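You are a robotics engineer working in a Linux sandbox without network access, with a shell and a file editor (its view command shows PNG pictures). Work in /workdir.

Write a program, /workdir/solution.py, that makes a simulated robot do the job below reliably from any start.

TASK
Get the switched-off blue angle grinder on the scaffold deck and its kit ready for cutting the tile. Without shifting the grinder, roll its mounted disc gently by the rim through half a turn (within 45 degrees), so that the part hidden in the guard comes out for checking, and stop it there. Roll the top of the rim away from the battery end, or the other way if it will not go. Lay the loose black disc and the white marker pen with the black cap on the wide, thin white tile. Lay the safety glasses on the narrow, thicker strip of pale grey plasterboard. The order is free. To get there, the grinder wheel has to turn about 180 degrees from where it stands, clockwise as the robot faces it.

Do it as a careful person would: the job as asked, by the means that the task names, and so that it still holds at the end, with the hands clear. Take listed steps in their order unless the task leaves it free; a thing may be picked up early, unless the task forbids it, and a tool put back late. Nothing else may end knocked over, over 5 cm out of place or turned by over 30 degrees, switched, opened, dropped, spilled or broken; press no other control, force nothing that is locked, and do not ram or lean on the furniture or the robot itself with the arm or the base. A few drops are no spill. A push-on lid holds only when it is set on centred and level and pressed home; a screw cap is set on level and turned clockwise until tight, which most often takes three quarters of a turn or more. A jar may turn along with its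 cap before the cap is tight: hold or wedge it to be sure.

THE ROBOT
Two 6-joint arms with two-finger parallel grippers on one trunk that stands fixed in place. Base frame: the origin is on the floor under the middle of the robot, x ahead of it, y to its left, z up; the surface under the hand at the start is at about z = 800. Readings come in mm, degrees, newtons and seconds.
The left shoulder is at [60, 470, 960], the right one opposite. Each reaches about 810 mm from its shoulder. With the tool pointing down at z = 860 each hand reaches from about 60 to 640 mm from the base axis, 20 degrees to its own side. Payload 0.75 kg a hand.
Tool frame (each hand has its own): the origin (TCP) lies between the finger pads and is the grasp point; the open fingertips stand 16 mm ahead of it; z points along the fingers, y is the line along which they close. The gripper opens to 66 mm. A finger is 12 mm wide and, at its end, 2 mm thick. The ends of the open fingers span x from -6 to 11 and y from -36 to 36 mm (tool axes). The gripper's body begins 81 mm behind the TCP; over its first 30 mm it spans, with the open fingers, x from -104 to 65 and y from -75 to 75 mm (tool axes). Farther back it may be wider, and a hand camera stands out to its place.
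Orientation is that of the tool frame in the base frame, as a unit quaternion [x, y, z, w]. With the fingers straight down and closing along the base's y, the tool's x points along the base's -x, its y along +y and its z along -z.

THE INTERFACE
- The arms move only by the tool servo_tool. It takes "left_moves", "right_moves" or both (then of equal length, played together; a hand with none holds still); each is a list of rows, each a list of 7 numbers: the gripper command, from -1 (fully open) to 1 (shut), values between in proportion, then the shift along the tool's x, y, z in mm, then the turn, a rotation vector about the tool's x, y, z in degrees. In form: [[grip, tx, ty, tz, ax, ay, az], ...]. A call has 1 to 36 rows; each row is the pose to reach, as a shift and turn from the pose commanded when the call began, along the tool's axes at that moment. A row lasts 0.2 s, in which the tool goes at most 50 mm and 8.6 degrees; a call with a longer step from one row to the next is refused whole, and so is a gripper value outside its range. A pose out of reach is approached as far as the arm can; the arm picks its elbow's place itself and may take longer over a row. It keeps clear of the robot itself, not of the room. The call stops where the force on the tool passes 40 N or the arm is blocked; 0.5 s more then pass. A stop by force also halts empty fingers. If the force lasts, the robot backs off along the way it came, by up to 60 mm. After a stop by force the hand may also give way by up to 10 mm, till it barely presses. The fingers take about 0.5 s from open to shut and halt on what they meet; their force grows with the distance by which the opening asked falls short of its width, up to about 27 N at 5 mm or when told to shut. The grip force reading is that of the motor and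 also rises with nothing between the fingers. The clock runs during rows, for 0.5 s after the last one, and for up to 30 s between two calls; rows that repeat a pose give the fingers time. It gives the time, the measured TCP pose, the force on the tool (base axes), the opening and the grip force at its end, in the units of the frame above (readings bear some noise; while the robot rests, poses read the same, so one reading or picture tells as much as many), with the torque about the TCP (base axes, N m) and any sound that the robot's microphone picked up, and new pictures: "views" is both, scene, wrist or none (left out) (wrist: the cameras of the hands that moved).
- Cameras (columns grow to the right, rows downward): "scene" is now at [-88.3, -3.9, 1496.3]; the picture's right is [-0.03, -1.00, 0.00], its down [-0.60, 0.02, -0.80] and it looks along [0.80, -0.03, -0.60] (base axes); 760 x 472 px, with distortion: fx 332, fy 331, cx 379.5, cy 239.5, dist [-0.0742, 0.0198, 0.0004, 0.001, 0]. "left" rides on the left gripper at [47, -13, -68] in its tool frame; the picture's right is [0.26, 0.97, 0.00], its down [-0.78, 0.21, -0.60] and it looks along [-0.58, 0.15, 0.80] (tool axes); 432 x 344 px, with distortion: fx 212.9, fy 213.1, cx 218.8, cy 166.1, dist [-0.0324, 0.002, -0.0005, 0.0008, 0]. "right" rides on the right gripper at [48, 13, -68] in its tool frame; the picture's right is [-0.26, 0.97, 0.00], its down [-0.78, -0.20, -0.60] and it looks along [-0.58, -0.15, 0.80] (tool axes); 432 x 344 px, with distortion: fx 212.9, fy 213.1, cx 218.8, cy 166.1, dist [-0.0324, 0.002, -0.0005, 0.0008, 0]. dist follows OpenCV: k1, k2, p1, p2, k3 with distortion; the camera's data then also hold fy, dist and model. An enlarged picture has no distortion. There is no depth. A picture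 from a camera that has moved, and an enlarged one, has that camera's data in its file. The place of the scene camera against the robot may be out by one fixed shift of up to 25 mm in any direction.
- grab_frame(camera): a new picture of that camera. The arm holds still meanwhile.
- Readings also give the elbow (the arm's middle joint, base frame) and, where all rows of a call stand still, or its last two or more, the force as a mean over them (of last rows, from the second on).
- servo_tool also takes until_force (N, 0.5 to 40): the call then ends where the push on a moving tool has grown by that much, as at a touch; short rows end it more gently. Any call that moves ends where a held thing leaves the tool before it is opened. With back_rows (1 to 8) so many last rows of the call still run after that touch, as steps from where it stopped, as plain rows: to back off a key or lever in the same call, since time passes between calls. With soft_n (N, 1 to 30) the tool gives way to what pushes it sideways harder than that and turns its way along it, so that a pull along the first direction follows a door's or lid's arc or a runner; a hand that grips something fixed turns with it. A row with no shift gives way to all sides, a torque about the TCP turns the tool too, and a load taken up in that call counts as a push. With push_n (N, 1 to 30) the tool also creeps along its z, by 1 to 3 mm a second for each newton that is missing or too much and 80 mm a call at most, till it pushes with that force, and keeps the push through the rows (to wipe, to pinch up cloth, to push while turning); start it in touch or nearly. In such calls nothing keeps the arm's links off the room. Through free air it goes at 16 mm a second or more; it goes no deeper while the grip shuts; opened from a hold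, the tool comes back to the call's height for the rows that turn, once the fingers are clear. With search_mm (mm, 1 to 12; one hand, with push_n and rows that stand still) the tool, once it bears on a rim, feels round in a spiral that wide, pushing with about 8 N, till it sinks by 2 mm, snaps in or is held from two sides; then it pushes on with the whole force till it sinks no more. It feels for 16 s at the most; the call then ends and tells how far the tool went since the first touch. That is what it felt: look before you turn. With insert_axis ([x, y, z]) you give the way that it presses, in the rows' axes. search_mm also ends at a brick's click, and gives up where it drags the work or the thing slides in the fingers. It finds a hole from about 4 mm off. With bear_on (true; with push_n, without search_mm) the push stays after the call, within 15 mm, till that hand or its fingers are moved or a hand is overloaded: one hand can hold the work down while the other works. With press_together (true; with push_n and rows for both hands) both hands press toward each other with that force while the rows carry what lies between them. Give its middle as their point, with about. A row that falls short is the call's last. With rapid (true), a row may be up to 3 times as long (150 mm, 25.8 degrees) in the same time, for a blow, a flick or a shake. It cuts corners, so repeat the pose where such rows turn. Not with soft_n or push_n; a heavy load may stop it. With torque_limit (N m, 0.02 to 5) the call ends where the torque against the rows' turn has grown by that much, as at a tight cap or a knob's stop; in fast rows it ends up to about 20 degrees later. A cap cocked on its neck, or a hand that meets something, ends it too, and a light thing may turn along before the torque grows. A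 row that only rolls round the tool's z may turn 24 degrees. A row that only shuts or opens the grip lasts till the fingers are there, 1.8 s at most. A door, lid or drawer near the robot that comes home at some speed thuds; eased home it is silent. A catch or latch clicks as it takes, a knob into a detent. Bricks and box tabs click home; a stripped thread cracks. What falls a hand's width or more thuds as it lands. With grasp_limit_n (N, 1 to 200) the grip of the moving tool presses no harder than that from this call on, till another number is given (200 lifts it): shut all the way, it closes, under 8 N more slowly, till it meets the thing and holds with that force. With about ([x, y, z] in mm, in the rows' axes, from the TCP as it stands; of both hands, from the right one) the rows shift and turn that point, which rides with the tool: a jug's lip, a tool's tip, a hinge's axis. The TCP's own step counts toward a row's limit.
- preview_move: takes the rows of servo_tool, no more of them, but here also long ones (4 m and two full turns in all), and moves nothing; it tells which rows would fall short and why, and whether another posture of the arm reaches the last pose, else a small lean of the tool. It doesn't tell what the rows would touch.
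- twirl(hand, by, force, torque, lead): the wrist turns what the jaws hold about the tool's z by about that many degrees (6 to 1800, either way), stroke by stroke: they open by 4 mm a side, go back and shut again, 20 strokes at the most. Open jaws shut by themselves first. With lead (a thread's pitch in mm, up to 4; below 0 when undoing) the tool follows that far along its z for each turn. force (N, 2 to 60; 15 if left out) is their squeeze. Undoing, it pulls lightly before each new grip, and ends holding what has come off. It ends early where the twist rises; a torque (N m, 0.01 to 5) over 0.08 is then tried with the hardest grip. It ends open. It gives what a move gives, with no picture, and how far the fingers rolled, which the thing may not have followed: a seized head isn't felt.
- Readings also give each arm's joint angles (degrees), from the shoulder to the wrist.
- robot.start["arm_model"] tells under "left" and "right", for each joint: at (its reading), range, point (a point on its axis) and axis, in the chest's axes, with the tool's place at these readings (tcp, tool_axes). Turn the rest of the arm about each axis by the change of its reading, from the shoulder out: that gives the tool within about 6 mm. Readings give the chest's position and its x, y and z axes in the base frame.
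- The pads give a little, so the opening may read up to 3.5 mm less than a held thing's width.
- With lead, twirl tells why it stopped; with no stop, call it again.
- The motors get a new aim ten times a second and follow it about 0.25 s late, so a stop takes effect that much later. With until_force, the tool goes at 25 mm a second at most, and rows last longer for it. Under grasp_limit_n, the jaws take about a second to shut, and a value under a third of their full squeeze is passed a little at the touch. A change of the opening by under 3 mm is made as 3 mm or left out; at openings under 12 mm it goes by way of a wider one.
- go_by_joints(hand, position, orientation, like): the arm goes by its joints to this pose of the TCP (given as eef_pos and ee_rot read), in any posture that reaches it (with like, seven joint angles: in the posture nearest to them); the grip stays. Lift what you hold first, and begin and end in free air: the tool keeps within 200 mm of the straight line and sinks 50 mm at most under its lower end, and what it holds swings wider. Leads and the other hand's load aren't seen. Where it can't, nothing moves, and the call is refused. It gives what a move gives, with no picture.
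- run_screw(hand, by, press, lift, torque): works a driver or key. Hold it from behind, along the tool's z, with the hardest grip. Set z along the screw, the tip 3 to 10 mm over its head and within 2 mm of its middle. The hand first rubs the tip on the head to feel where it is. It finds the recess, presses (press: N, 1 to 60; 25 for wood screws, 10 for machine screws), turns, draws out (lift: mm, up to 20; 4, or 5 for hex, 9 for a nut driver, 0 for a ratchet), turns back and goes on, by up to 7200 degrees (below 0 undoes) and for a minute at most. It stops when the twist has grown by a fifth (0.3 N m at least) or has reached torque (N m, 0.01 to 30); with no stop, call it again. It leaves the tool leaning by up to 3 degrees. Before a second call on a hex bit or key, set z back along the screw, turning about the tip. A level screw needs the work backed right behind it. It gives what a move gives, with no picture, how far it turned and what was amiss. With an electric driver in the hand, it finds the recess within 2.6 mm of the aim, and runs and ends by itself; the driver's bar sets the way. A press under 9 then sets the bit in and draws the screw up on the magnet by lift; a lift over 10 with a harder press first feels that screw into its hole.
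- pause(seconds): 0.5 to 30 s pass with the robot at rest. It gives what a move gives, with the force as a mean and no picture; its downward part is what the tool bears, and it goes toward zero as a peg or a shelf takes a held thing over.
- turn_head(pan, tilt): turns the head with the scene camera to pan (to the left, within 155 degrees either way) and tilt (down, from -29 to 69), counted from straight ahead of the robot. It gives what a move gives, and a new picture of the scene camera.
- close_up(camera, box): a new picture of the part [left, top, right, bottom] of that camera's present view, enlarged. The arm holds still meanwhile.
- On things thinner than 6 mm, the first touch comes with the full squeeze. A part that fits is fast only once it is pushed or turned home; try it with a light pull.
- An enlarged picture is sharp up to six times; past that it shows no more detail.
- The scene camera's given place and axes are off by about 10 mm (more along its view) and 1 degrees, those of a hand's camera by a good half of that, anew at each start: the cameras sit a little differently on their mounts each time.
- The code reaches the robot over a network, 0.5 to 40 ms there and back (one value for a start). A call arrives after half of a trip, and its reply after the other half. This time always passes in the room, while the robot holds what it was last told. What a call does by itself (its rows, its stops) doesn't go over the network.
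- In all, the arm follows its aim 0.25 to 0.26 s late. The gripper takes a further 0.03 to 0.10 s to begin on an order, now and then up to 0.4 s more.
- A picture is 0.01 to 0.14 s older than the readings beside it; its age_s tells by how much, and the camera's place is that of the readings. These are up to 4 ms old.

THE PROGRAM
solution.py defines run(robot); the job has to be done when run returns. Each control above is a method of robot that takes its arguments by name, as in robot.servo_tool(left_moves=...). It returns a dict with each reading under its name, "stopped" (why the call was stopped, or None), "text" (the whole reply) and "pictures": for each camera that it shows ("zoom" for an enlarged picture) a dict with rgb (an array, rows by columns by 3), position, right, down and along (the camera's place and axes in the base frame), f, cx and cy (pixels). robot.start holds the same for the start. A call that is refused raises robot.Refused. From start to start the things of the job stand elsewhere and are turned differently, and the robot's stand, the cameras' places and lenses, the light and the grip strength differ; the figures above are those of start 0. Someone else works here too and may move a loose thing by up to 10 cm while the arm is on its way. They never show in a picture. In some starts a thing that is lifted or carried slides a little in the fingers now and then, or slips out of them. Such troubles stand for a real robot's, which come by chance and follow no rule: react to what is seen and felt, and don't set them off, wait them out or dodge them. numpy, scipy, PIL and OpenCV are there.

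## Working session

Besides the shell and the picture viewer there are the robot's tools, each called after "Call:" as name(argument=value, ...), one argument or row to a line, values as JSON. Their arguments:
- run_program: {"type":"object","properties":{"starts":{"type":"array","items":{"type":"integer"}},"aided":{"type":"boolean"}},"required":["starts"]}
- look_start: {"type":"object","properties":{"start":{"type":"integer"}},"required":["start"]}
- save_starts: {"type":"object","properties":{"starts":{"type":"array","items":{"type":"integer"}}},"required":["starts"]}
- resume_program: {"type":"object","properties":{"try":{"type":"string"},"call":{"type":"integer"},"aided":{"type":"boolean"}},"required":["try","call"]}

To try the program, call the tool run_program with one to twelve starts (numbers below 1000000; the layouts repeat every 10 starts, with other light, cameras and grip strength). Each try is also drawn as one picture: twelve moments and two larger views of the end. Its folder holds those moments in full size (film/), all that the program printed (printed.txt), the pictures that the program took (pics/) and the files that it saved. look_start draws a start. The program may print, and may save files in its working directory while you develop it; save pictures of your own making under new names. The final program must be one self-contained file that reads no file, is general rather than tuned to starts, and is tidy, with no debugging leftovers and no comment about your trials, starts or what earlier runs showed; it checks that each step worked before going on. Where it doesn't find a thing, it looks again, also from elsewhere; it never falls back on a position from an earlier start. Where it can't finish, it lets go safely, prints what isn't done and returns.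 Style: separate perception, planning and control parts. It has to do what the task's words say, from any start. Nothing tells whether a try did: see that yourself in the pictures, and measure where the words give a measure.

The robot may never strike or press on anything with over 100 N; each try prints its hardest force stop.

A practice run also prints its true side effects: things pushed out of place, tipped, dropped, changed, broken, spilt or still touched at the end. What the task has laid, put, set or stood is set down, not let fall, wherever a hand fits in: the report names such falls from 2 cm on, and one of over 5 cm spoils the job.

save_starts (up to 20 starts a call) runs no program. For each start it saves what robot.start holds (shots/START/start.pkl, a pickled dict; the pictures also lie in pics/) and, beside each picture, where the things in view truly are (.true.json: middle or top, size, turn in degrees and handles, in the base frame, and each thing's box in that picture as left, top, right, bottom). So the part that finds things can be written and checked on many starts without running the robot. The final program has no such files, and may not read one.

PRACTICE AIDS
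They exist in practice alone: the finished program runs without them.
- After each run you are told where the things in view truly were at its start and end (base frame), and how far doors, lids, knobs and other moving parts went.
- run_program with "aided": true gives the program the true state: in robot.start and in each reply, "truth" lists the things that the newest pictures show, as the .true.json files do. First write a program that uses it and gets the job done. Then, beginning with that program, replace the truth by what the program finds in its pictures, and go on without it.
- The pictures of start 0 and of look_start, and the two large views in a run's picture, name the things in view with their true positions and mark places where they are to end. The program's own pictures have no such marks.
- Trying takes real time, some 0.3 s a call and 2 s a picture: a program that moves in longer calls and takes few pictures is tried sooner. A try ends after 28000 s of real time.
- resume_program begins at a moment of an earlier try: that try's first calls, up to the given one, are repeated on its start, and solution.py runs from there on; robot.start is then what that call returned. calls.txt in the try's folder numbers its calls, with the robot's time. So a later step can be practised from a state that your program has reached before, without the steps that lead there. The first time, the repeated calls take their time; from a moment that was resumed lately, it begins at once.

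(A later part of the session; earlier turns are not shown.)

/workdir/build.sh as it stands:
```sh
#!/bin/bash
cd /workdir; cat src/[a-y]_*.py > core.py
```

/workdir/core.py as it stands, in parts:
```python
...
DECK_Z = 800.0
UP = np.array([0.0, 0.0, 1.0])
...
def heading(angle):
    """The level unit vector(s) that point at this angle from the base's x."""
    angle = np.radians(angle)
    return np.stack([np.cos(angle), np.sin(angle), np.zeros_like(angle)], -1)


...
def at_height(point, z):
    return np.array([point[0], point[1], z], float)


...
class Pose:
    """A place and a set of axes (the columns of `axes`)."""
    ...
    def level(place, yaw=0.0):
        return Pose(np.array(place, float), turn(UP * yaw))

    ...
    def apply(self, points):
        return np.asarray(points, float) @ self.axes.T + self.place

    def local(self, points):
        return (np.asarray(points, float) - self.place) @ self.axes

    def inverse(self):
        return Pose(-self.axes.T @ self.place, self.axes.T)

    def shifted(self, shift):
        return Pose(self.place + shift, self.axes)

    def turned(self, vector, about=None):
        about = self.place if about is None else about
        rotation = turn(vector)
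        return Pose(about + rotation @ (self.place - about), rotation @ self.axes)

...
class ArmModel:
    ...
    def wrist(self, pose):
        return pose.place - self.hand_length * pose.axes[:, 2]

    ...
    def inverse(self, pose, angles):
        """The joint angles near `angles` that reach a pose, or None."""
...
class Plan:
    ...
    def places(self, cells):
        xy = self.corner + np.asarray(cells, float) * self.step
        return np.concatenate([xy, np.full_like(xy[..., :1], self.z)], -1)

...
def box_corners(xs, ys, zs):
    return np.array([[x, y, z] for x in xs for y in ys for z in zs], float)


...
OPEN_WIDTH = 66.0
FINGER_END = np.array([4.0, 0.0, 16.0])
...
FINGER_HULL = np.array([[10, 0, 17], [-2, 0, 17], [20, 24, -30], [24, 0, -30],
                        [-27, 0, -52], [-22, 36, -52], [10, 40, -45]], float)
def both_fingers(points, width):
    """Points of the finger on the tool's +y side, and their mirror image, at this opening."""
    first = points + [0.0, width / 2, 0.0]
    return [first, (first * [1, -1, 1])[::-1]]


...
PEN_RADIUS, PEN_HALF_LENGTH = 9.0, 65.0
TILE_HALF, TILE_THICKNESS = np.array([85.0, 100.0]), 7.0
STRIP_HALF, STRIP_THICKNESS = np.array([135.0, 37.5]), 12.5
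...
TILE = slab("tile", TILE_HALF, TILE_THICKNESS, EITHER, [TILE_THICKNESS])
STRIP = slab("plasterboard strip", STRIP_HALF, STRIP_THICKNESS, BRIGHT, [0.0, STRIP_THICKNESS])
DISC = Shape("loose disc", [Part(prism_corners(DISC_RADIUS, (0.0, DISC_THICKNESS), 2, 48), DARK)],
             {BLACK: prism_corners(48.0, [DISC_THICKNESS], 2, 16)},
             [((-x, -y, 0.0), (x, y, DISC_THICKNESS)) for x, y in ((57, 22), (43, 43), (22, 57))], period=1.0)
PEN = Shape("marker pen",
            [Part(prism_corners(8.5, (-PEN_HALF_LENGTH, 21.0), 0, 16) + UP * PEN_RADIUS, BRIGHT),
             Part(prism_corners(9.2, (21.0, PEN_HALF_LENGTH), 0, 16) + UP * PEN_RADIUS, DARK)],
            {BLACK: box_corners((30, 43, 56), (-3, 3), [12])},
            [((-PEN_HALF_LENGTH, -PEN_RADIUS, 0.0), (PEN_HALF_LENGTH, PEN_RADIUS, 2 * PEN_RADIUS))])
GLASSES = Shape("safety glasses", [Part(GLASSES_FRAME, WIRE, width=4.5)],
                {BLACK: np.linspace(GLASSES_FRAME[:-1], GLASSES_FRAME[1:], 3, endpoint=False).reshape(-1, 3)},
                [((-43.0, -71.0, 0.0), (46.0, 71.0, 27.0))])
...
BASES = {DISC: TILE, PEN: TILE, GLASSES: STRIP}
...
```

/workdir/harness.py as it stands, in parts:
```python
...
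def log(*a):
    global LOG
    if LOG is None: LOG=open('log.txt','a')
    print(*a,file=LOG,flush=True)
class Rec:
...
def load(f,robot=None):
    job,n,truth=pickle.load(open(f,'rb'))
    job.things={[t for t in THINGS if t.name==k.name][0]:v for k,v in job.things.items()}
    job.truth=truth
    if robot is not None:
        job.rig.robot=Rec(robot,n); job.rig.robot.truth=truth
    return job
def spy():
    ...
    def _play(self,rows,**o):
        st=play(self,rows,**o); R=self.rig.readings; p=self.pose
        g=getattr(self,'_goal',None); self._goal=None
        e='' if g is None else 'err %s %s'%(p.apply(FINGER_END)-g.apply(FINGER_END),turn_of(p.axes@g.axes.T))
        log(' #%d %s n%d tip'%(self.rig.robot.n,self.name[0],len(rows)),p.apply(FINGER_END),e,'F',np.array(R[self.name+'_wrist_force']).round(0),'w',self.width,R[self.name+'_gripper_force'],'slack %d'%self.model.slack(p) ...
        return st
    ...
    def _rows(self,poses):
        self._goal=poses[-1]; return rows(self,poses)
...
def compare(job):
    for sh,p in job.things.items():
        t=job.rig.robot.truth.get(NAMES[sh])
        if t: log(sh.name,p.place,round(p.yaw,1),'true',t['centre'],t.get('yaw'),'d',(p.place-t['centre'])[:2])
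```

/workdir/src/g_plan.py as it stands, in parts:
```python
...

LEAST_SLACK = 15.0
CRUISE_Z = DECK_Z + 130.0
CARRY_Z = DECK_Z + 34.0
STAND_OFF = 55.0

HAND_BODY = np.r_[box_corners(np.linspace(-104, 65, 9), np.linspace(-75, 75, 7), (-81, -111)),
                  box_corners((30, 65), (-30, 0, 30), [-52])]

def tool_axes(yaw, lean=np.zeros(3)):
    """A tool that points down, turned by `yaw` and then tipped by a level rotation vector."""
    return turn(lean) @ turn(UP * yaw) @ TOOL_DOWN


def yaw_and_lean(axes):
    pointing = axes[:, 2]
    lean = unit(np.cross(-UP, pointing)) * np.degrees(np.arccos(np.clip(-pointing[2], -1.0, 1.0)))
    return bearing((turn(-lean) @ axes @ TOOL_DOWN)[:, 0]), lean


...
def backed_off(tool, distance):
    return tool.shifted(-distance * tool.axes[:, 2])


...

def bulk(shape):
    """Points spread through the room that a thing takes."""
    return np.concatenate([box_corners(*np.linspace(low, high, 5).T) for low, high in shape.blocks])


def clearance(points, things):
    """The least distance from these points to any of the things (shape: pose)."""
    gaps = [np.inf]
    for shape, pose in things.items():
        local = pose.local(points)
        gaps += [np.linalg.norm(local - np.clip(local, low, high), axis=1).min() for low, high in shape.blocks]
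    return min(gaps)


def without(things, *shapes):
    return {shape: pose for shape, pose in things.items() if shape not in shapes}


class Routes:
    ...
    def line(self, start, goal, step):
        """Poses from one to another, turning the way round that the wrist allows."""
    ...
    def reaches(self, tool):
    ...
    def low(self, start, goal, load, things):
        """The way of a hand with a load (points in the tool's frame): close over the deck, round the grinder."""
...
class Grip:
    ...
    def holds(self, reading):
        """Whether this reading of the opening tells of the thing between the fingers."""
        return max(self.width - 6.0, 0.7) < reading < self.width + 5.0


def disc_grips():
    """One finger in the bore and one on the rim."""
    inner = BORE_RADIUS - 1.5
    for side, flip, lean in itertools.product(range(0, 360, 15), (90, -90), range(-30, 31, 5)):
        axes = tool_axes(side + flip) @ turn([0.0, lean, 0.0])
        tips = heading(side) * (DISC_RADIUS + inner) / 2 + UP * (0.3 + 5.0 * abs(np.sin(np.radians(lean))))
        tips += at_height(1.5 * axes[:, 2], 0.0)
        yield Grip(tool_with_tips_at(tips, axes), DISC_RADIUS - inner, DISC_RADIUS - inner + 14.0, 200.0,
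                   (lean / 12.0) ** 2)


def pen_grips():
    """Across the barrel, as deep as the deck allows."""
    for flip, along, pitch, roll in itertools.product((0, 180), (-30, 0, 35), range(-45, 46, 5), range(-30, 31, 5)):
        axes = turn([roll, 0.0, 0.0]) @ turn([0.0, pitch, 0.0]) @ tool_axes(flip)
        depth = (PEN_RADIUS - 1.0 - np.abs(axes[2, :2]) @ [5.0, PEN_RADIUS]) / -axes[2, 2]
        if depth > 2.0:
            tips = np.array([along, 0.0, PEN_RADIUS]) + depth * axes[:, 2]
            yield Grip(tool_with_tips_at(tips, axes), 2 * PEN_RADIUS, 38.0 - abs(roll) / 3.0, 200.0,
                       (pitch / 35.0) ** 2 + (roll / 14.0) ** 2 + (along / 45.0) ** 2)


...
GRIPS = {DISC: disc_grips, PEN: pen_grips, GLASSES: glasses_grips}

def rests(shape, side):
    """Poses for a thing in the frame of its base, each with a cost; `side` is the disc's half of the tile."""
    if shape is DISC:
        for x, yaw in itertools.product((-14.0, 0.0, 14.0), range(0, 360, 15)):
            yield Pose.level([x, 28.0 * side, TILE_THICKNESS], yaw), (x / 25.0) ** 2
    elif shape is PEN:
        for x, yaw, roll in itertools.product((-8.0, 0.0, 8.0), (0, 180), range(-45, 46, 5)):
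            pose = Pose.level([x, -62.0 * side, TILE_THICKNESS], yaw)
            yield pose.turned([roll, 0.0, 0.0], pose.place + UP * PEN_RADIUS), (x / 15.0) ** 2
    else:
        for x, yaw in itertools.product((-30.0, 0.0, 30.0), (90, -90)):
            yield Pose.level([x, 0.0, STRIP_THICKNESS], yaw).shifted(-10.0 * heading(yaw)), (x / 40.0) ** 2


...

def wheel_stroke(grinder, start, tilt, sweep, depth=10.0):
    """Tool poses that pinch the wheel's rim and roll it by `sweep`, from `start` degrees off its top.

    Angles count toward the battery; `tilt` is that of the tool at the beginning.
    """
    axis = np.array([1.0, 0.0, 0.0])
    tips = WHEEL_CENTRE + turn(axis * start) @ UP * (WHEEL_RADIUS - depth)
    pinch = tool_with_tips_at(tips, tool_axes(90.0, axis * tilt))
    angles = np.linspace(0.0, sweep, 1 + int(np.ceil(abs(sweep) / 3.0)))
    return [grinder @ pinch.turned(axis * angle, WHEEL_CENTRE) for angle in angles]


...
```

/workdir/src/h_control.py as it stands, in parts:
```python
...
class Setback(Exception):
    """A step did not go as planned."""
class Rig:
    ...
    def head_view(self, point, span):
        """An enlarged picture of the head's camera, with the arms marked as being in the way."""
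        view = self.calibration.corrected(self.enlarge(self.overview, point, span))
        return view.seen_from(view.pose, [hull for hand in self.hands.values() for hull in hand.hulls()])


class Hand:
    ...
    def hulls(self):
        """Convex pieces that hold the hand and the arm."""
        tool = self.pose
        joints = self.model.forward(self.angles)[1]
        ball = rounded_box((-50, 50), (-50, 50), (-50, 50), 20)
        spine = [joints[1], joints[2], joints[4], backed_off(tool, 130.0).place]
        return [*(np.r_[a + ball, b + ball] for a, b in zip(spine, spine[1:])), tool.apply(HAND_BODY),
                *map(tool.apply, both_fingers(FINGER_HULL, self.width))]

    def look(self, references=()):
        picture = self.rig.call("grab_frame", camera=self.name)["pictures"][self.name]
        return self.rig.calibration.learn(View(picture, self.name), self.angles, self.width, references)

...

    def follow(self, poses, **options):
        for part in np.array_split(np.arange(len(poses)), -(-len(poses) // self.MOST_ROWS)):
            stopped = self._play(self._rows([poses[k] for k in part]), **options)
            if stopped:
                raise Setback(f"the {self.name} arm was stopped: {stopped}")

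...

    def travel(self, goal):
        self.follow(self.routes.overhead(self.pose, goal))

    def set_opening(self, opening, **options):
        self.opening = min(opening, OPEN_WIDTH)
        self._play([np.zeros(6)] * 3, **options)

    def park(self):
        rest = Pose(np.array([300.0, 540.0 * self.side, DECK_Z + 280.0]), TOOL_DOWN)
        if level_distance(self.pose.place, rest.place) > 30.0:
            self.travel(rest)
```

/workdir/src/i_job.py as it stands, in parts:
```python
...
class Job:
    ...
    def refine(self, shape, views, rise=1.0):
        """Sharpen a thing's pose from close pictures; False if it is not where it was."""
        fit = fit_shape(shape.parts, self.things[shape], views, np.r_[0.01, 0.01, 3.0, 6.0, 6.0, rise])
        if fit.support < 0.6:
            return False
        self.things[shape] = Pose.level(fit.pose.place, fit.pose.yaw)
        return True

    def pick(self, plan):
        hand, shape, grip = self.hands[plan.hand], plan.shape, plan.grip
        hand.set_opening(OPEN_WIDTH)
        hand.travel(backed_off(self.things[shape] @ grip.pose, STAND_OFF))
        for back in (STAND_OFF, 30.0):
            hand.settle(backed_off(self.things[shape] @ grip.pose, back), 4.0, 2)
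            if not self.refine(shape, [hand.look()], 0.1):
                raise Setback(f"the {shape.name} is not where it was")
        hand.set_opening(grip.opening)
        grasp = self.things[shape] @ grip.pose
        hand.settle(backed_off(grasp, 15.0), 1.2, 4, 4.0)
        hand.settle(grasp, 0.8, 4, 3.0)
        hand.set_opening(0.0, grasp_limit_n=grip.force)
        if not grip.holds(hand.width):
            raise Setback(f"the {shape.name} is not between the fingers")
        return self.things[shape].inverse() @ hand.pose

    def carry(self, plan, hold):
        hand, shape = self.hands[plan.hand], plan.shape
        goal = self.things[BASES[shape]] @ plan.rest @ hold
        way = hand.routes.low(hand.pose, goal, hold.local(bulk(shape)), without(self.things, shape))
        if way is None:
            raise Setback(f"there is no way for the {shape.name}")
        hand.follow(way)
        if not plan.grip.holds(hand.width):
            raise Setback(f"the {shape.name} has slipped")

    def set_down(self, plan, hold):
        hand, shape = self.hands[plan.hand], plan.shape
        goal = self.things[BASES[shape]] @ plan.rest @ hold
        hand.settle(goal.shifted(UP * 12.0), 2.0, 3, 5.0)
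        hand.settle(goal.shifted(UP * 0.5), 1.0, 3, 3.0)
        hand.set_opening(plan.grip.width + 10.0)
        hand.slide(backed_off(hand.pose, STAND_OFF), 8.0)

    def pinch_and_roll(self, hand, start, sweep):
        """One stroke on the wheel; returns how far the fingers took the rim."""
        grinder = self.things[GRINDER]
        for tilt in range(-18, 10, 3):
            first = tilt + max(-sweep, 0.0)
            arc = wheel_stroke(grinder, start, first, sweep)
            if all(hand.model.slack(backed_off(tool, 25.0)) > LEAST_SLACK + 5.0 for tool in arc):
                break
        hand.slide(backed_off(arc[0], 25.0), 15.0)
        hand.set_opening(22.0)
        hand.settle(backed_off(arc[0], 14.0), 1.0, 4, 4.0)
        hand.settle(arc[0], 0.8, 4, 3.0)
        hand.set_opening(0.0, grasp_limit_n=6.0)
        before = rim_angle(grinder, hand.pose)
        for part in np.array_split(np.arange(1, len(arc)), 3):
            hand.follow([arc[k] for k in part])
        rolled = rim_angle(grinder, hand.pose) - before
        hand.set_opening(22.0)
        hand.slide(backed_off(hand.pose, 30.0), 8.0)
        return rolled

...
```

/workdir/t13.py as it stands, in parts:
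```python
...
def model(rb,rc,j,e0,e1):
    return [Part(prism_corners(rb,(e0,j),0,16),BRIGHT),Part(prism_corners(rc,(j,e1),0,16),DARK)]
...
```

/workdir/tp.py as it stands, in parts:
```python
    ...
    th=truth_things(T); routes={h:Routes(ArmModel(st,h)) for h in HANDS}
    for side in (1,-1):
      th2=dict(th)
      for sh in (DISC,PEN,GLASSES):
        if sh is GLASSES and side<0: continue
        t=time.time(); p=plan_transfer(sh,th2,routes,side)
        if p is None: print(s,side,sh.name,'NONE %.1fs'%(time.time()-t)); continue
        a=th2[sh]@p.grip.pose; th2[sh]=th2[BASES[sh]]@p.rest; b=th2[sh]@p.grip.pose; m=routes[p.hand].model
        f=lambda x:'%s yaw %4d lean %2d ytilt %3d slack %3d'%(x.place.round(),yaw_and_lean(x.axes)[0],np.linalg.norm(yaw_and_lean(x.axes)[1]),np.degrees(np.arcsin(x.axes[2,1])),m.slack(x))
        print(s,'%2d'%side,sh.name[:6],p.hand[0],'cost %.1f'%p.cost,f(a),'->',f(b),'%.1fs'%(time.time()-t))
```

View /workdir/tmp/m1.png

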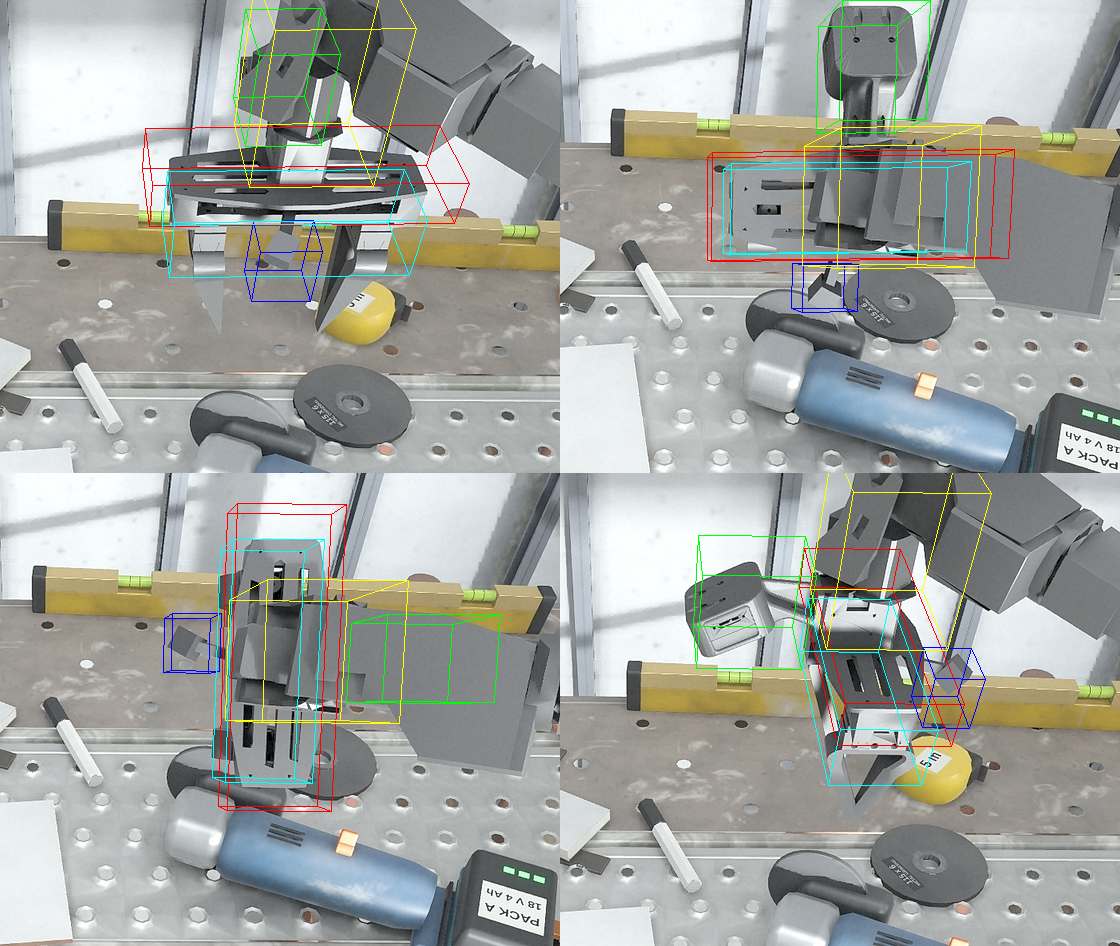

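```bash
cd /workdir && python3 - <<'EOF'
import re
s=open('src/g_plan.py').read()
s=s.replace('''LEAST_SLACK = 15.0''','''LEAST_SLACK = 12.0''').replace("CARRY_Z = DECK_Z + 34.0","CARRY_Z = DECK_Z + 36.0")
a=s.index("HAND_BODY = "); b=s.index("def tool_axes")
s=s[:a]+'''# The hand behind the fingers, in the tool's frame: rail, bracket, camera and wrist.
HAND_BLOCKS = (((-31, -76, -88), (31, 76, -58)), ((-116, -25, -150), (-30, 25, -84)),
               ((32, -28, -90), (66, 28, -56)), ((-40, -40, -200), (40, 40, -88)))


def bulk(blocks):
    """Points spread through the room that these boxes take."""
    return np.concatenate([box_corners(*[np.linspace(a, b, 2 + int((b - a) / 28.0)) for a, b in zip(*block)])
                           for block in blocks])


HAND_BODY = bulk(HAND_BLOCKS)


'''+s[b:]
a=s.index("def bulk(shape)"); b=s.index("def clearance")
s=s[:a]+s[b:]
s=s.replace("(-30, 0, 35), range(-45, 46, 5)","(-48, -25, 0, 35, 48), range(-45, 46, 5)")
a=s.index("def rests("); b=s.index("def wheel_stroke")
s=s[:a]+'''def lies_on(shape, pose, base, base_pose):
    """Whether a thing at this pose has its middle well over a base."""
    return bool(np.all(np.abs(base_pose.local(pose.place)[:2]) < base.blocks[0][1][:2] - LEAST_INSET[shape]))


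def spots(shape, things):
    """Free places for a thing in the frame of its base, each with a cost for lying near an edge or a neighbour."""
    base = things[BASES[shape]]
    neighbours = {other: base.inverse() @ pose for other, pose in without(things, shape).items() if other in BASES}
    if shape is GLASSES:
        return [(Pose.level([x, 0.0, STRIP_THICKNESS], yaw).shifted(-10.0 * heading(yaw)), (x / 40.0) ** 2)
                for x, yaw in itertools.product((-30.0, 0.0, 30.0), (90, -90))]
    if shape is DISC:
        grid = itertools.product((-17.0, 0.0, 17.0), (-32.0, 32.0), [0])
    else:
        grid = itertools.product(range(-60, 61, 10), range(-80, 81, 10), range(0, 180, 15))
    found = {}
    for x, y, yaw in grid:
        pose = Pose.level([x, y, TILE_THICKNESS], yaw)
        inset = (TILE_HALF - np.abs(pose.apply(shape.corners)[:, :2])).min()
        if inset > 6.0:
            gap = clearance(pose.apply(bulk(shape.blocks)), neighbours)
            if gap > 10.0:
                found[x, y, yaw] = (pose, (8.0 / inset) ** 2 + (14.0 / gap) ** 2)
    return list(found.values())


def lies(shape, spot):
    """The ways in which a thing can lie on a spot and look the same."""
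    if shape is DISC:
        return [spot.turned(UP * yaw) for yaw in range(0, 360, 15)]
    if shape is PEN:
        return [spot.turned(UP * yaw).turned(spot.axes[:, 0] * roll, spot.place + UP * PEN_RADIUS)
                for yaw, roll in itertools.product((0, 180), range(-45, 46, 5))]
    return [spot]


@dataclass
class Transfer:
    """Which hand takes a thing how, and where it lays it (in the frame of its base)."""
    shape: Shape
    hand: str
    grip: Grip
    rest: Pose
    cost: float


def strain(model, wrists):
    """A cost that grows as the arm stretches to bring its wrist to these places."""
    slack = model.span - np.linalg.norm(wrists - model.shoulder, axis=-1)
    return np.where(slack < LEAST_SLACK + 3.0, np.inf, (np.maximum(40.0 - slack, 0.0) / 20.0) ** 2)


def has_room(routes, tool, opening, things):
    """Whether the hand gets to this pose along its fingers without touching anything else."""
    body = tool.apply(HAND_BODY)
    fingers = tool.apply(np.concatenate(both_fingers(FINGER_HULL, opening)))
    return (body[:, 2].min() > DECK_Z + 18.0 and clearance(fingers, without(things, TILE, STRIP)) > 3.0
            and all(clearance(body - back * tool.axes[:, 2], things) > 10.0 for back in (0.0, 25.0, STAND_OFF))
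            and routes.reaches(tool))


def plan_transfer(shape, things, routes, places):
    """The least strained way to lay a thing on one of these spots of its base, or None."""
    rests = [(pose, cost) for spot, cost in places for pose in lies(shape, spot)]
    if not rests:
        return None
    others = without(things, shape)
    goals = [things[BASES[shape]] @ pose for pose, _ in rests]
    goal_axes, goal_places = np.array([g.axes for g in goals]), np.array([g.place for g in goals])
    rest_costs = np.array([cost for _, cost in rests])
    options = []
    for grip, (hand, arm) in itertools.product(GRIPS[shape](), routes.items()):
        pick = things[shape] @ grip.pose
        cost = grip.cost + strain(arm.model, arm.model.wrist(pick))
        if np.isfinite(cost):
            costs = cost + (arm.roll(pick) / 150.0) ** 2 + rest_costs
            costs += strain(arm.model, goal_places + goal_axes @ arm.model.wrist(grip.pose))
            if shape is PEN:
                costs += (goal_axes[:, 2] @ grip.pose.axes[:, 1] / 0.35) ** 2
            options += [(costs[k], hand, grip, k) for k in np.argsort(costs)[:8] if np.isfinite(costs[k])]
    blocked = set()
    for cost, hand, grip, k in sorted(options, key=lambda option: option[0]):
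        arm, pick, place = routes[hand], things[shape] @ grip.pose, goals[k] @ grip.pose
        if (hand, id(grip)) in blocked or not has_room(arm, pick, grip.opening, others):
            blocked.add((hand, id(grip)))
        elif (has_room(arm, place, grip.width + 10.0, others)
              and arm.low(pick, place, grip.pose.local(bulk(shape.blocks)), others)):
            return Transfer(shape, hand, grip, rests[k][0], cost)
    return None


def plan_laying(shape, things, routes):
    """How to lay a thing on its base; the disc leaves the pen a good place if that is still to come."""
    if shape is not DISC or PEN not in things or lies_on(PEN, things[PEN], TILE, things[TILE]):
        return plan_transfer(shape, things, routes, spots(shape, things))
    plans = []
    for spot in spots(DISC, things):
        plan = plan_transfer(DISC, things, routes, [spot])
        if plan:
            after = plan_laying(PEN, {**things, DISC: things[TILE] @ plan.rest}, routes)
            plans.append((plan.cost + (after.cost if after else 100.0), plan))
    return min(plans, key=lambda entry: entry[0])[1] if plans else None


'''+s[b:]
s=s.replace("STAND_OFF = 55.0\n","STAND_OFF = 55.0\nLEAST_INSET = {DISC: 45.0, PEN: 18.0, GLASSES: 15.0}\n")
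open('src/g_plan.py','w').write(s)
s=open('src/h_control.py').read()
s=s.replace("zip(spine, spine[1:])), tool.apply(HAND_BODY),","zip(spine, spine[1:])),\n                *(tool.apply(box_corners(*np.transpose(block))) for block in HAND_BLOCKS),")
open('src/h_control.py','w').write(s)
s=open('tp.py').read()
a=s.index("    for side in (1,-1)"); 
s=s[:a]+'''    th2=dict(th)
    for sh in (DISC,PEN,GLASSES):
        t=time.time(); p=plan_laying(sh,th2,routes)
        if p is None: print(s,sh.name,'NONE %.1fs'%(time.time()-t)); continue
        a=th2[sh]@p.grip.pose; th2[sh]=th2[BASES[sh]]@p.rest; b=th2[sh]@p.grip.pose; m=routes[p.hand].model
        f=lambda x:'%s yaw %4d lean %2d ytilt %3d slack %3d'%(x.place.round(),yaw_and_lean(x.axes)[0],np.linalg.norm(yaw_and_lean(x.axes)[1]),np.degrees(np.arcsin(x.axes[2,1])),m.slack(x))
        print(s,sh.name[:6],p.hand[0],'cost %.1f'%p.cost,f(a),'->',f(b),p.rest.place[:2].round(),round(p.rest.yaw),'%.1fs'%(time.time()-t))
'''
open('tp.py','w').write(s)
EOF
./build.sh; export OMP_NUM_THREADS=1; (python3 tp.py 0 1 2 3 4 > tmp/p0.txt 2>&1 &  python3 tp.py 5 6 7 8 9 > tmp/p1.txt 2>&1; wait); cat tmp/p0.txt tmp/p1.txt
```

```text
0 loose  r cost 0.6 [ 585. -358.  816.] yaw   15 lean  0 ytilt   0 slack  66 -> [429. -54. 823.] yaw  -63 lean  0 ytilt   0 slack  46 [-17. -32.] -135 3.5s
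0 marker r cost 1.2 [ 625. -149.  819.] yaw   36 lean 25 ytilt   0 slack  37 -> [355. -39. 826.] yaw   87 lean 25 ytilt   0 slack 150 [ 0. 70.] 0 0.4s
0 safety l cost 1.0 [384. 330. 828.] yaw  -90 lean 40 ytilt  39 slack 365 -> [683. 131. 844.] yaw -115 lean 40 ytilt  39 slack  23 [ -0. -10.] 90 0.0s
1 loose  r cost 0.9 [ 536. -358.  816.] yaw   14 lean  4 ytilt   0 slack  96 -> [378.  16. 823.] yaw  -68 lean  5 ytilt   0 slack  31 [-17. -32.] -165 3.6s
1 marker r cost 0.5 [ 545. -168.  818.] yaw   79 lean  4 ytilt   0 slack  43 -> [307.   8. 825.] yaw  -68 lean  5 ytilt   0 slack  52 [ 0. 70.] 0 0.4s
1 safety l cost 0.1 [413. 278. 828.] yaw   -2 lean 35 ytilt  35 slack 141 -> [620. 111. 844.] yaw -126 lean 35 ytilt  35 slack  52 [ -0. -10.] 90 0.0s
2 loose  r cost 0.7 [ 535. -308.  816.] yaw   15 lean  0 ytilt   0 slack 101 -> [323.  36. 823.] yaw  -29 lean  0 ytilt   0 slack  32 [-17.  32.] -120 3.3s
2 marker l cost 2.5 [537. -49. 819.] yaw  -35 lean 40 ytilt   0 slack  25 -> [422. 138. 826.] yaw  -74 lean 40 ytilt   0 slack 218 [  0. -70.] 180 0.3s
2 safety l cost 0.0 [385. 364. 828.] yaw  -55 lean 35 ytilt  34 slack 317 -> [633. 181. 844.] yaw -115 lean 35 ytilt  34 slack  76 [ -0. -10.] 90 0.0s
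3 loose  r cost 0.6 [ 585. -358.  816.] yaw   15 lean  0 ytilt   0 slack  66 -> [405. -27. 823.] yaw -100 lean  0 ytilt   0 slack  40 [  0. -32.] 180 5.3s
3 marker r cost 2.1 [624. -64. 819.] yaw   24 lean 35 ytilt   0 slack  22 -> [337. -40. 826.] yaw   95 lean 35 ytilt   0 slack 177 [ 0. 70.] 180 0.3s
3 safety l cost 0.8 [464. 237. 828.] yaw  -38 lean 40 ytilt -39 slack 103 -> [686. 138. 844.] yaw   64 lean 40 ytilt -39 slack  23 [ -0. -10.] 90 0.0s
4 loose  r cost 0.6 [ 517. -344.  816.] yaw   14 lean  0 ytilt   0 slack 127 -> [355.   2. 823.] yaw  163 lean  0 ytilt   0 slack  45 [-17.  32.] 180 2.8s
4 marker r cost 1.3 [ 634. -110.  819.] yaw   18 lean 35 ytilt   0 slack  38 -> [379. -70. 826.] yaw   -2 lean 35 ytilt   0 slack 151 [  0. -70.] 180 0.3s
4 safety l cost 0.2 [387. 272. 828.] yaw  -74 lean 40 ytilt  39 slack 297 -> [633.  81. 844.] yaw -115 lean 40 ytilt  39 slack  38 [ -0. -10.] 90 0.0s
5 loose  r cost 3.7 [ 580. -310.  818.] yaw   15 lean 19 ytilt   0 slack 128 -> [400.  68. 825.] yaw   35 lean 19 ytilt   0 slack  29 [ 17. -32.] 135 6.4s
5 marker r cost 3.0 [ 625. -129.  820.] yaw   35 lean 35 ytilt   5 slack  56 -> [464.  94. 827.] yaw   84 lean 37 ytilt -14 slack  32 [ 1. 63.] 165 0.3s
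5 safety l cost 0.2 [427. 336. 828.] yaw  -49 lean 40 ytilt  39 slack 259 -> [683. 181. 844.] yaw -115 lean 40 ytilt  39 slack  46 [ -0. -10.] 90 0.0s
6 loose  r cost 2.7 [ 488. -219.  816.] yaw   89 lean 14 ytilt   0 slack  79 -> [336.  88. 823.] yaw -140 lean 15 ytilt   0 slack  27 [ 17. -32.] -105 7.3s
6 marker r cost 3.8 [556.  -0. 821.] yaw   36 lean 39 ytilt  20 slack  35 -> [420.  98. 829.] yaw   86 lean 35 ytilt  -5 slack  39 [ 0. 74.] 180 0.3s
6 safety l cost 0.1 [358. 321. 828.] yaw  -47 lean 35 ytilt -34 slack 215 -> [637. 238. 844.] yaw   64 lean 35 ytilt -34 slack  96 [ -0. -10.] 90 0.0s
7 loose  r cost 0.6 [ 535. -358.  816.] yaw   15 lean  0 ytilt   0 slack 115 -> [355.   3. 823.] yaw   -3 lean  0 ytilt   0 slack  45 [ 0. 32.] 0 3.3s
7 marker r cost 0.5 [ 596. -166.  819.] yaw   14 lean 14 ytilt   0 slack  36 -> [374. -63. 826.] yaw   11 lean 14 ytilt   0 slack 126 [  0. -70.] 0 0.4s
7 safety l cost 0.0 [344. 292. 828.] yaw  -51 lean 35 ytilt  34 slack 288 -> [633. 131. 844.] yaw -115 lean 35 ytilt  34 slack  51 [ -0. -10.] 90 0.0s
8 loose  r cost 2.3 [ 581. -309.  818.] yaw   14 lean 14 ytilt   0 slack 109 -> [412.  30. 825.] yaw   21 lean 14 ytilt   0 slack  33 [-17. -32.] 30 9.7s
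8 marker l cost 7.3 [545. -27. 821.] yaw   26 lean 35 ytilt -29 slack  23 -> [454. 170. 830.] yaw -174 lean 19 ytilt   0 slack  55 [ 0. 66.] 180 0.4s
8 safety l cost 0.2 [400. 315. 828.] yaw  -66 lean 40 ytilt  39 slack 302 -> [683. 181. 844.] yaw -115 lean 40 ytilt  39 slack  46 [ -0. -10.] 90 0.0s
9 loose  r cost 0.8 [ 536. -308.  816.] yaw   14 lean  4 ytilt   0 slack  83 -> [307.  52. 823.] yaw  -60 lean  5 ytilt   0 slack  34 [ 17. -32.] 60 3.3s
9 marker r cost 5.3 [613. -59. 821.] yaw  -34 lean 38 ytilt  25 slack  21 -> [436.  60. 830.] yaw   74 lean 30 ytilt   0 slack  47 [ 0. 74.] 0 0.3s
9 safety l cost 0.0 [396. 297. 828.] yaw  -47 lean 35 ytilt  35 slack 250 -> [620. 161. 844.] yaw -126 lean 35 ytilt  35 slack  76 [ -0. -10.] 90 0.0s
```

```bash
cd /workdir && python3 - <<'EOF'
s=open('src/g_plan.py').read()
s=s.replace("tips += at_height(1.5 * axes[:, 2], 0.0)","tips += at_height(6.0 * axes[:, 2], 0.0)")
open('src/g_plan.py','w').write(s)
s=open('src/h_control.py').read()
a=s.index("    def follow("); b=s.index("    def travel(")
s=s[:a]+'''    def follow(self, poses, at_once=MOST_ROWS, **options):
        """Go through these poses; each call starts by making up for the arm's sag and friction."""
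        for part in np.array_split(np.arange(len(poses)), -(-len(poses) // at_once)):
            stopped = self._play(self._rows([poses[k] for k in part]), **options)
            if stopped:
                raise Setback(f"the {self.name} arm was stopped: {stopped}")

    def slide(self, goal, step=10.0, **options):
        self.follow(self.routes.line(self.pose, goal, step), **options)

    def close_in(self, goal, way, distances):
        """Near a pose in stages along one way, so that the joints' friction keeps its direction."""
        for distance in distances:
            self.slide(goal.shifted(-distance * way), 4.0)

    def miss(self, goal, way):
        """How far the fingertips are beside the line on which they close in on a pose."""
        return np.linalg.norm(np.cross(self.pose.apply(FINGER_END) - goal.apply(FINGER_END), way))

    def line_up(self, goal, way, distance, within):
        """Stand this far short of a pose, and well in line with it."""
        for _ in range(3):
            self.close_in(goal, way, distance + np.array([12.0, 6.0, 0.0]))
            if self.miss(goal, way) <= within:
                return
            self.slide(goal.shifted(-(distance + 28.0) * way))
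        raise Setback(f"the {self.name} hand does not get in line")

'''+s[b:]
open('src/h_control.py','w').write(s)
s=open('src/i_job.py').read()
a=s.index("    def pick("); b=s.index("    def pinch_and_roll(")
s=s[:a]+'''    def pick(self, plan):
        """Take a thing between the fingers, and return the tool's pose in its frame."""
        hand, shape, grip = self.hands[plan.hand], plan.shape, plan.grip
        hand.opening = OPEN_WIDTH
        hand.travel(backed_off(self.things[shape] @ grip.pose, STAND_OFF + 15.0))
        for distance in (STAND_OFF, 38.0):
            hand.slide(backed_off(self.things[shape] @ grip.pose, distance))
            if not self.refine(shape, [hand.look()], 0.1):
                raise Setback(f"the {shape.name} is not where it was")
        hand.opening = grip.opening
        grasp = self.things[shape] @ grip.pose
        way = grasp.axes[:, 2] if shape is GLASSES else -UP
        hand.line_up(grasp, way, 12.0, 2.5)
        hand.close_in(grasp, way, (5.0, 0.0 if shape is GLASSES else -2.0))
        hold = self.things[shape].inverse() @ hand.pose
        hand.set_opening(0.0, grasp_limit_n=grip.force)
        if not grip.holds(hand.width):
            raise Setback(f"the {shape.name} is not between the fingers")
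        return hold

    def carry(self, plan, hold):
        hand, shape = self.hands[plan.hand], plan.shape
        goal = self.things[BASES[shape]] @ plan.rest @ hold
        way = hand.routes.low(hand.pose, goal, hold.local(bulk(shape.blocks)), without(self.things, shape))
        if way is None:
            raise Setback(f"there is no way for the {shape.name}")
        hand.follow(way[:2])
        hand.follow(way[1:], 5)
        if not plan.grip.holds(hand.width):
            raise Setback(f"the {shape.name} has slipped")

    def set_down(self, plan, hold):
        hand, shape = self.hands[plan.hand], plan.shape
        goal = self.things[BASES[shape]] @ plan.rest @ hold
        hand.close_in(goal, -UP, (16.0, 10.0, 4.0, -3.0))
        self.things[shape] = hand.pose @ hold.inverse()
        hand.set_opening(plan.grip.opening)
        hand.slide(backed_off(hand.pose, STAND_OFF), 8.0)

'''+s[b:]
open('src/i_job.py','w').write(s)
EOF
./build.sh; cat > solution.py <<'EOF'
import sys; sys.path.insert(0,'/workdir')
from harness import *
def run(robot):
    j=load('/workdir/runs/010_start8/cal.pkl',robot); spy()
    routes={n:h.routes for n,h in j.hands.items()}
    for sh in (DISC,PEN,GLASSES):
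        p=plan_laying(sh,j.things,routes); h=j.hands[p.hand]; log('=====',sh.name,p.hand,p.cost)
        try:
            hold=j.pick(p); j.rig.head_view(h.pose.place,300); h.look(); log('-- carry'); j.carry(p,hold); h.look(); j.rig.head_view(h.pose.place,300); log('-- set'); j.set_down(p,hold); h.look()
        except Setback as e:
            log('SETBACK',e); h.look(); j.rig.head_view(h.pose.place,300); h.set_opening(p.grip.opening); h.slide(backed_off(h.pose,55))
        h.park(); j.rig.head_view(j.things[BASES[sh]].place,400); compare(j)
EOF
```

```text
(no output)
```

Call:
resume_program(
  try="010_start8",
  call=43,
  aided=true,
)

```text
start 8: the program ran to its end; ended at 204 s after 88 calls; force stops 0; side effects: none; picture: runs/011_start8/film.png
truly, at the start (base frame, mm): grinder wheel middle [485.0, -148.0, 851.0], turned to -0.0 degrees (shut 0.0, open 360.0); grinding disc middle [572.0, -277.0, 803.0], turned 30.0 degrees; wall tile middle [413.0, 95.0, 803.0], turned 6.0 degrees; marker pen middle [593.0, -16.0, 809.0], turned 21.0 degrees; safety glasses middle [386.0, 303.0, 813.0], turned 107.0 degrees; plasterboard strip middle [673.0, 178.0, 810.0], turned -122.0 degrees; angle grinder switch middle [394.0, -248.0, 877.0], turned to -0.0 degrees (shut 0.0, open 60.0); angle grinder middle [396.0, -267.0, 836.0], turned 67.0 degrees; battery pack middle [336.0, -373.0, 845.0], turned 67.0 degrees; pack A catch middle [316.0, -422.0, 844.0], turned to -0.0 degrees (shut 0.0, open 28.0); steel square middle [660.0, 86.0, 802.0], turned -22.0 degrees
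truly, at the end (base frame, mm): grinder wheel middle [485.0, -148.0, 851.0], turned to -0.0 degrees (shut 0.0, open 360.0); grinding disc middle [572.0, -279.0, 803.0], turned 33.0 degrees; wall tile middle [412.0, 93.0, 803.0], turned 6.0 degrees; marker pen middle [414.0, 94.0, 816.0], turned 66.0 degrees; safety glasses middle [656.0, 191.0, 829.0], turned 55.0 degrees; plasterboard strip middle [661.0, 184.0, 810.0], turned -122.0 degrees; pack A catch middle [316.0, -422.0, 844.0], turned to -0.0 degrees (shut 0.0, open 28.0); battery pack middle [336.0, -373.0, 845.0], turned 67.0 degrees; angle grinder switch middle [394.0, -248.0, 877.0], turned to -0.0 degrees (shut 0.0, open 60.0); cordless screwdriver chuck middle [596.0, 628.0, 824.0], turned to -0.0 degrees (shut 0.0, open 360.0); angle grinder middle [396.0, -267.0, 836.0], turned 67.0 degrees; screwdriver direction switch middle [668.0, 581.0, 855.0], turned to -0.0 degrees (shut 0.0, open 60.0); long stud offcut middle [514.0, 813.0, 815.0], turned -89.0 degrees
truly, parts that move: grinder wheel turns from 0 (shut) to 360 (open) degrees: -0 at the start, -0 to -0 on the way, -0 at the end; angle grinder switch turns from 0 (shut) to 60 (open) degrees: -0 at the start, -0 to -0 on the way, -0 at the end; pack A catch turns from 0 (shut) to 28 (open) degrees: -0 at the start, -0 to -0 on the way, -0 at the end; cordless screwdriver chuck turns from 0 (shut) to 360 (open) degrees: -0 at the start, -0 to -0 on the way, -0 at the end; screwdriver direction switch turns from 0 (shut) to 60 (open) degrees: -0 at the start, -0 to -0 on the way, -0 at the end
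```

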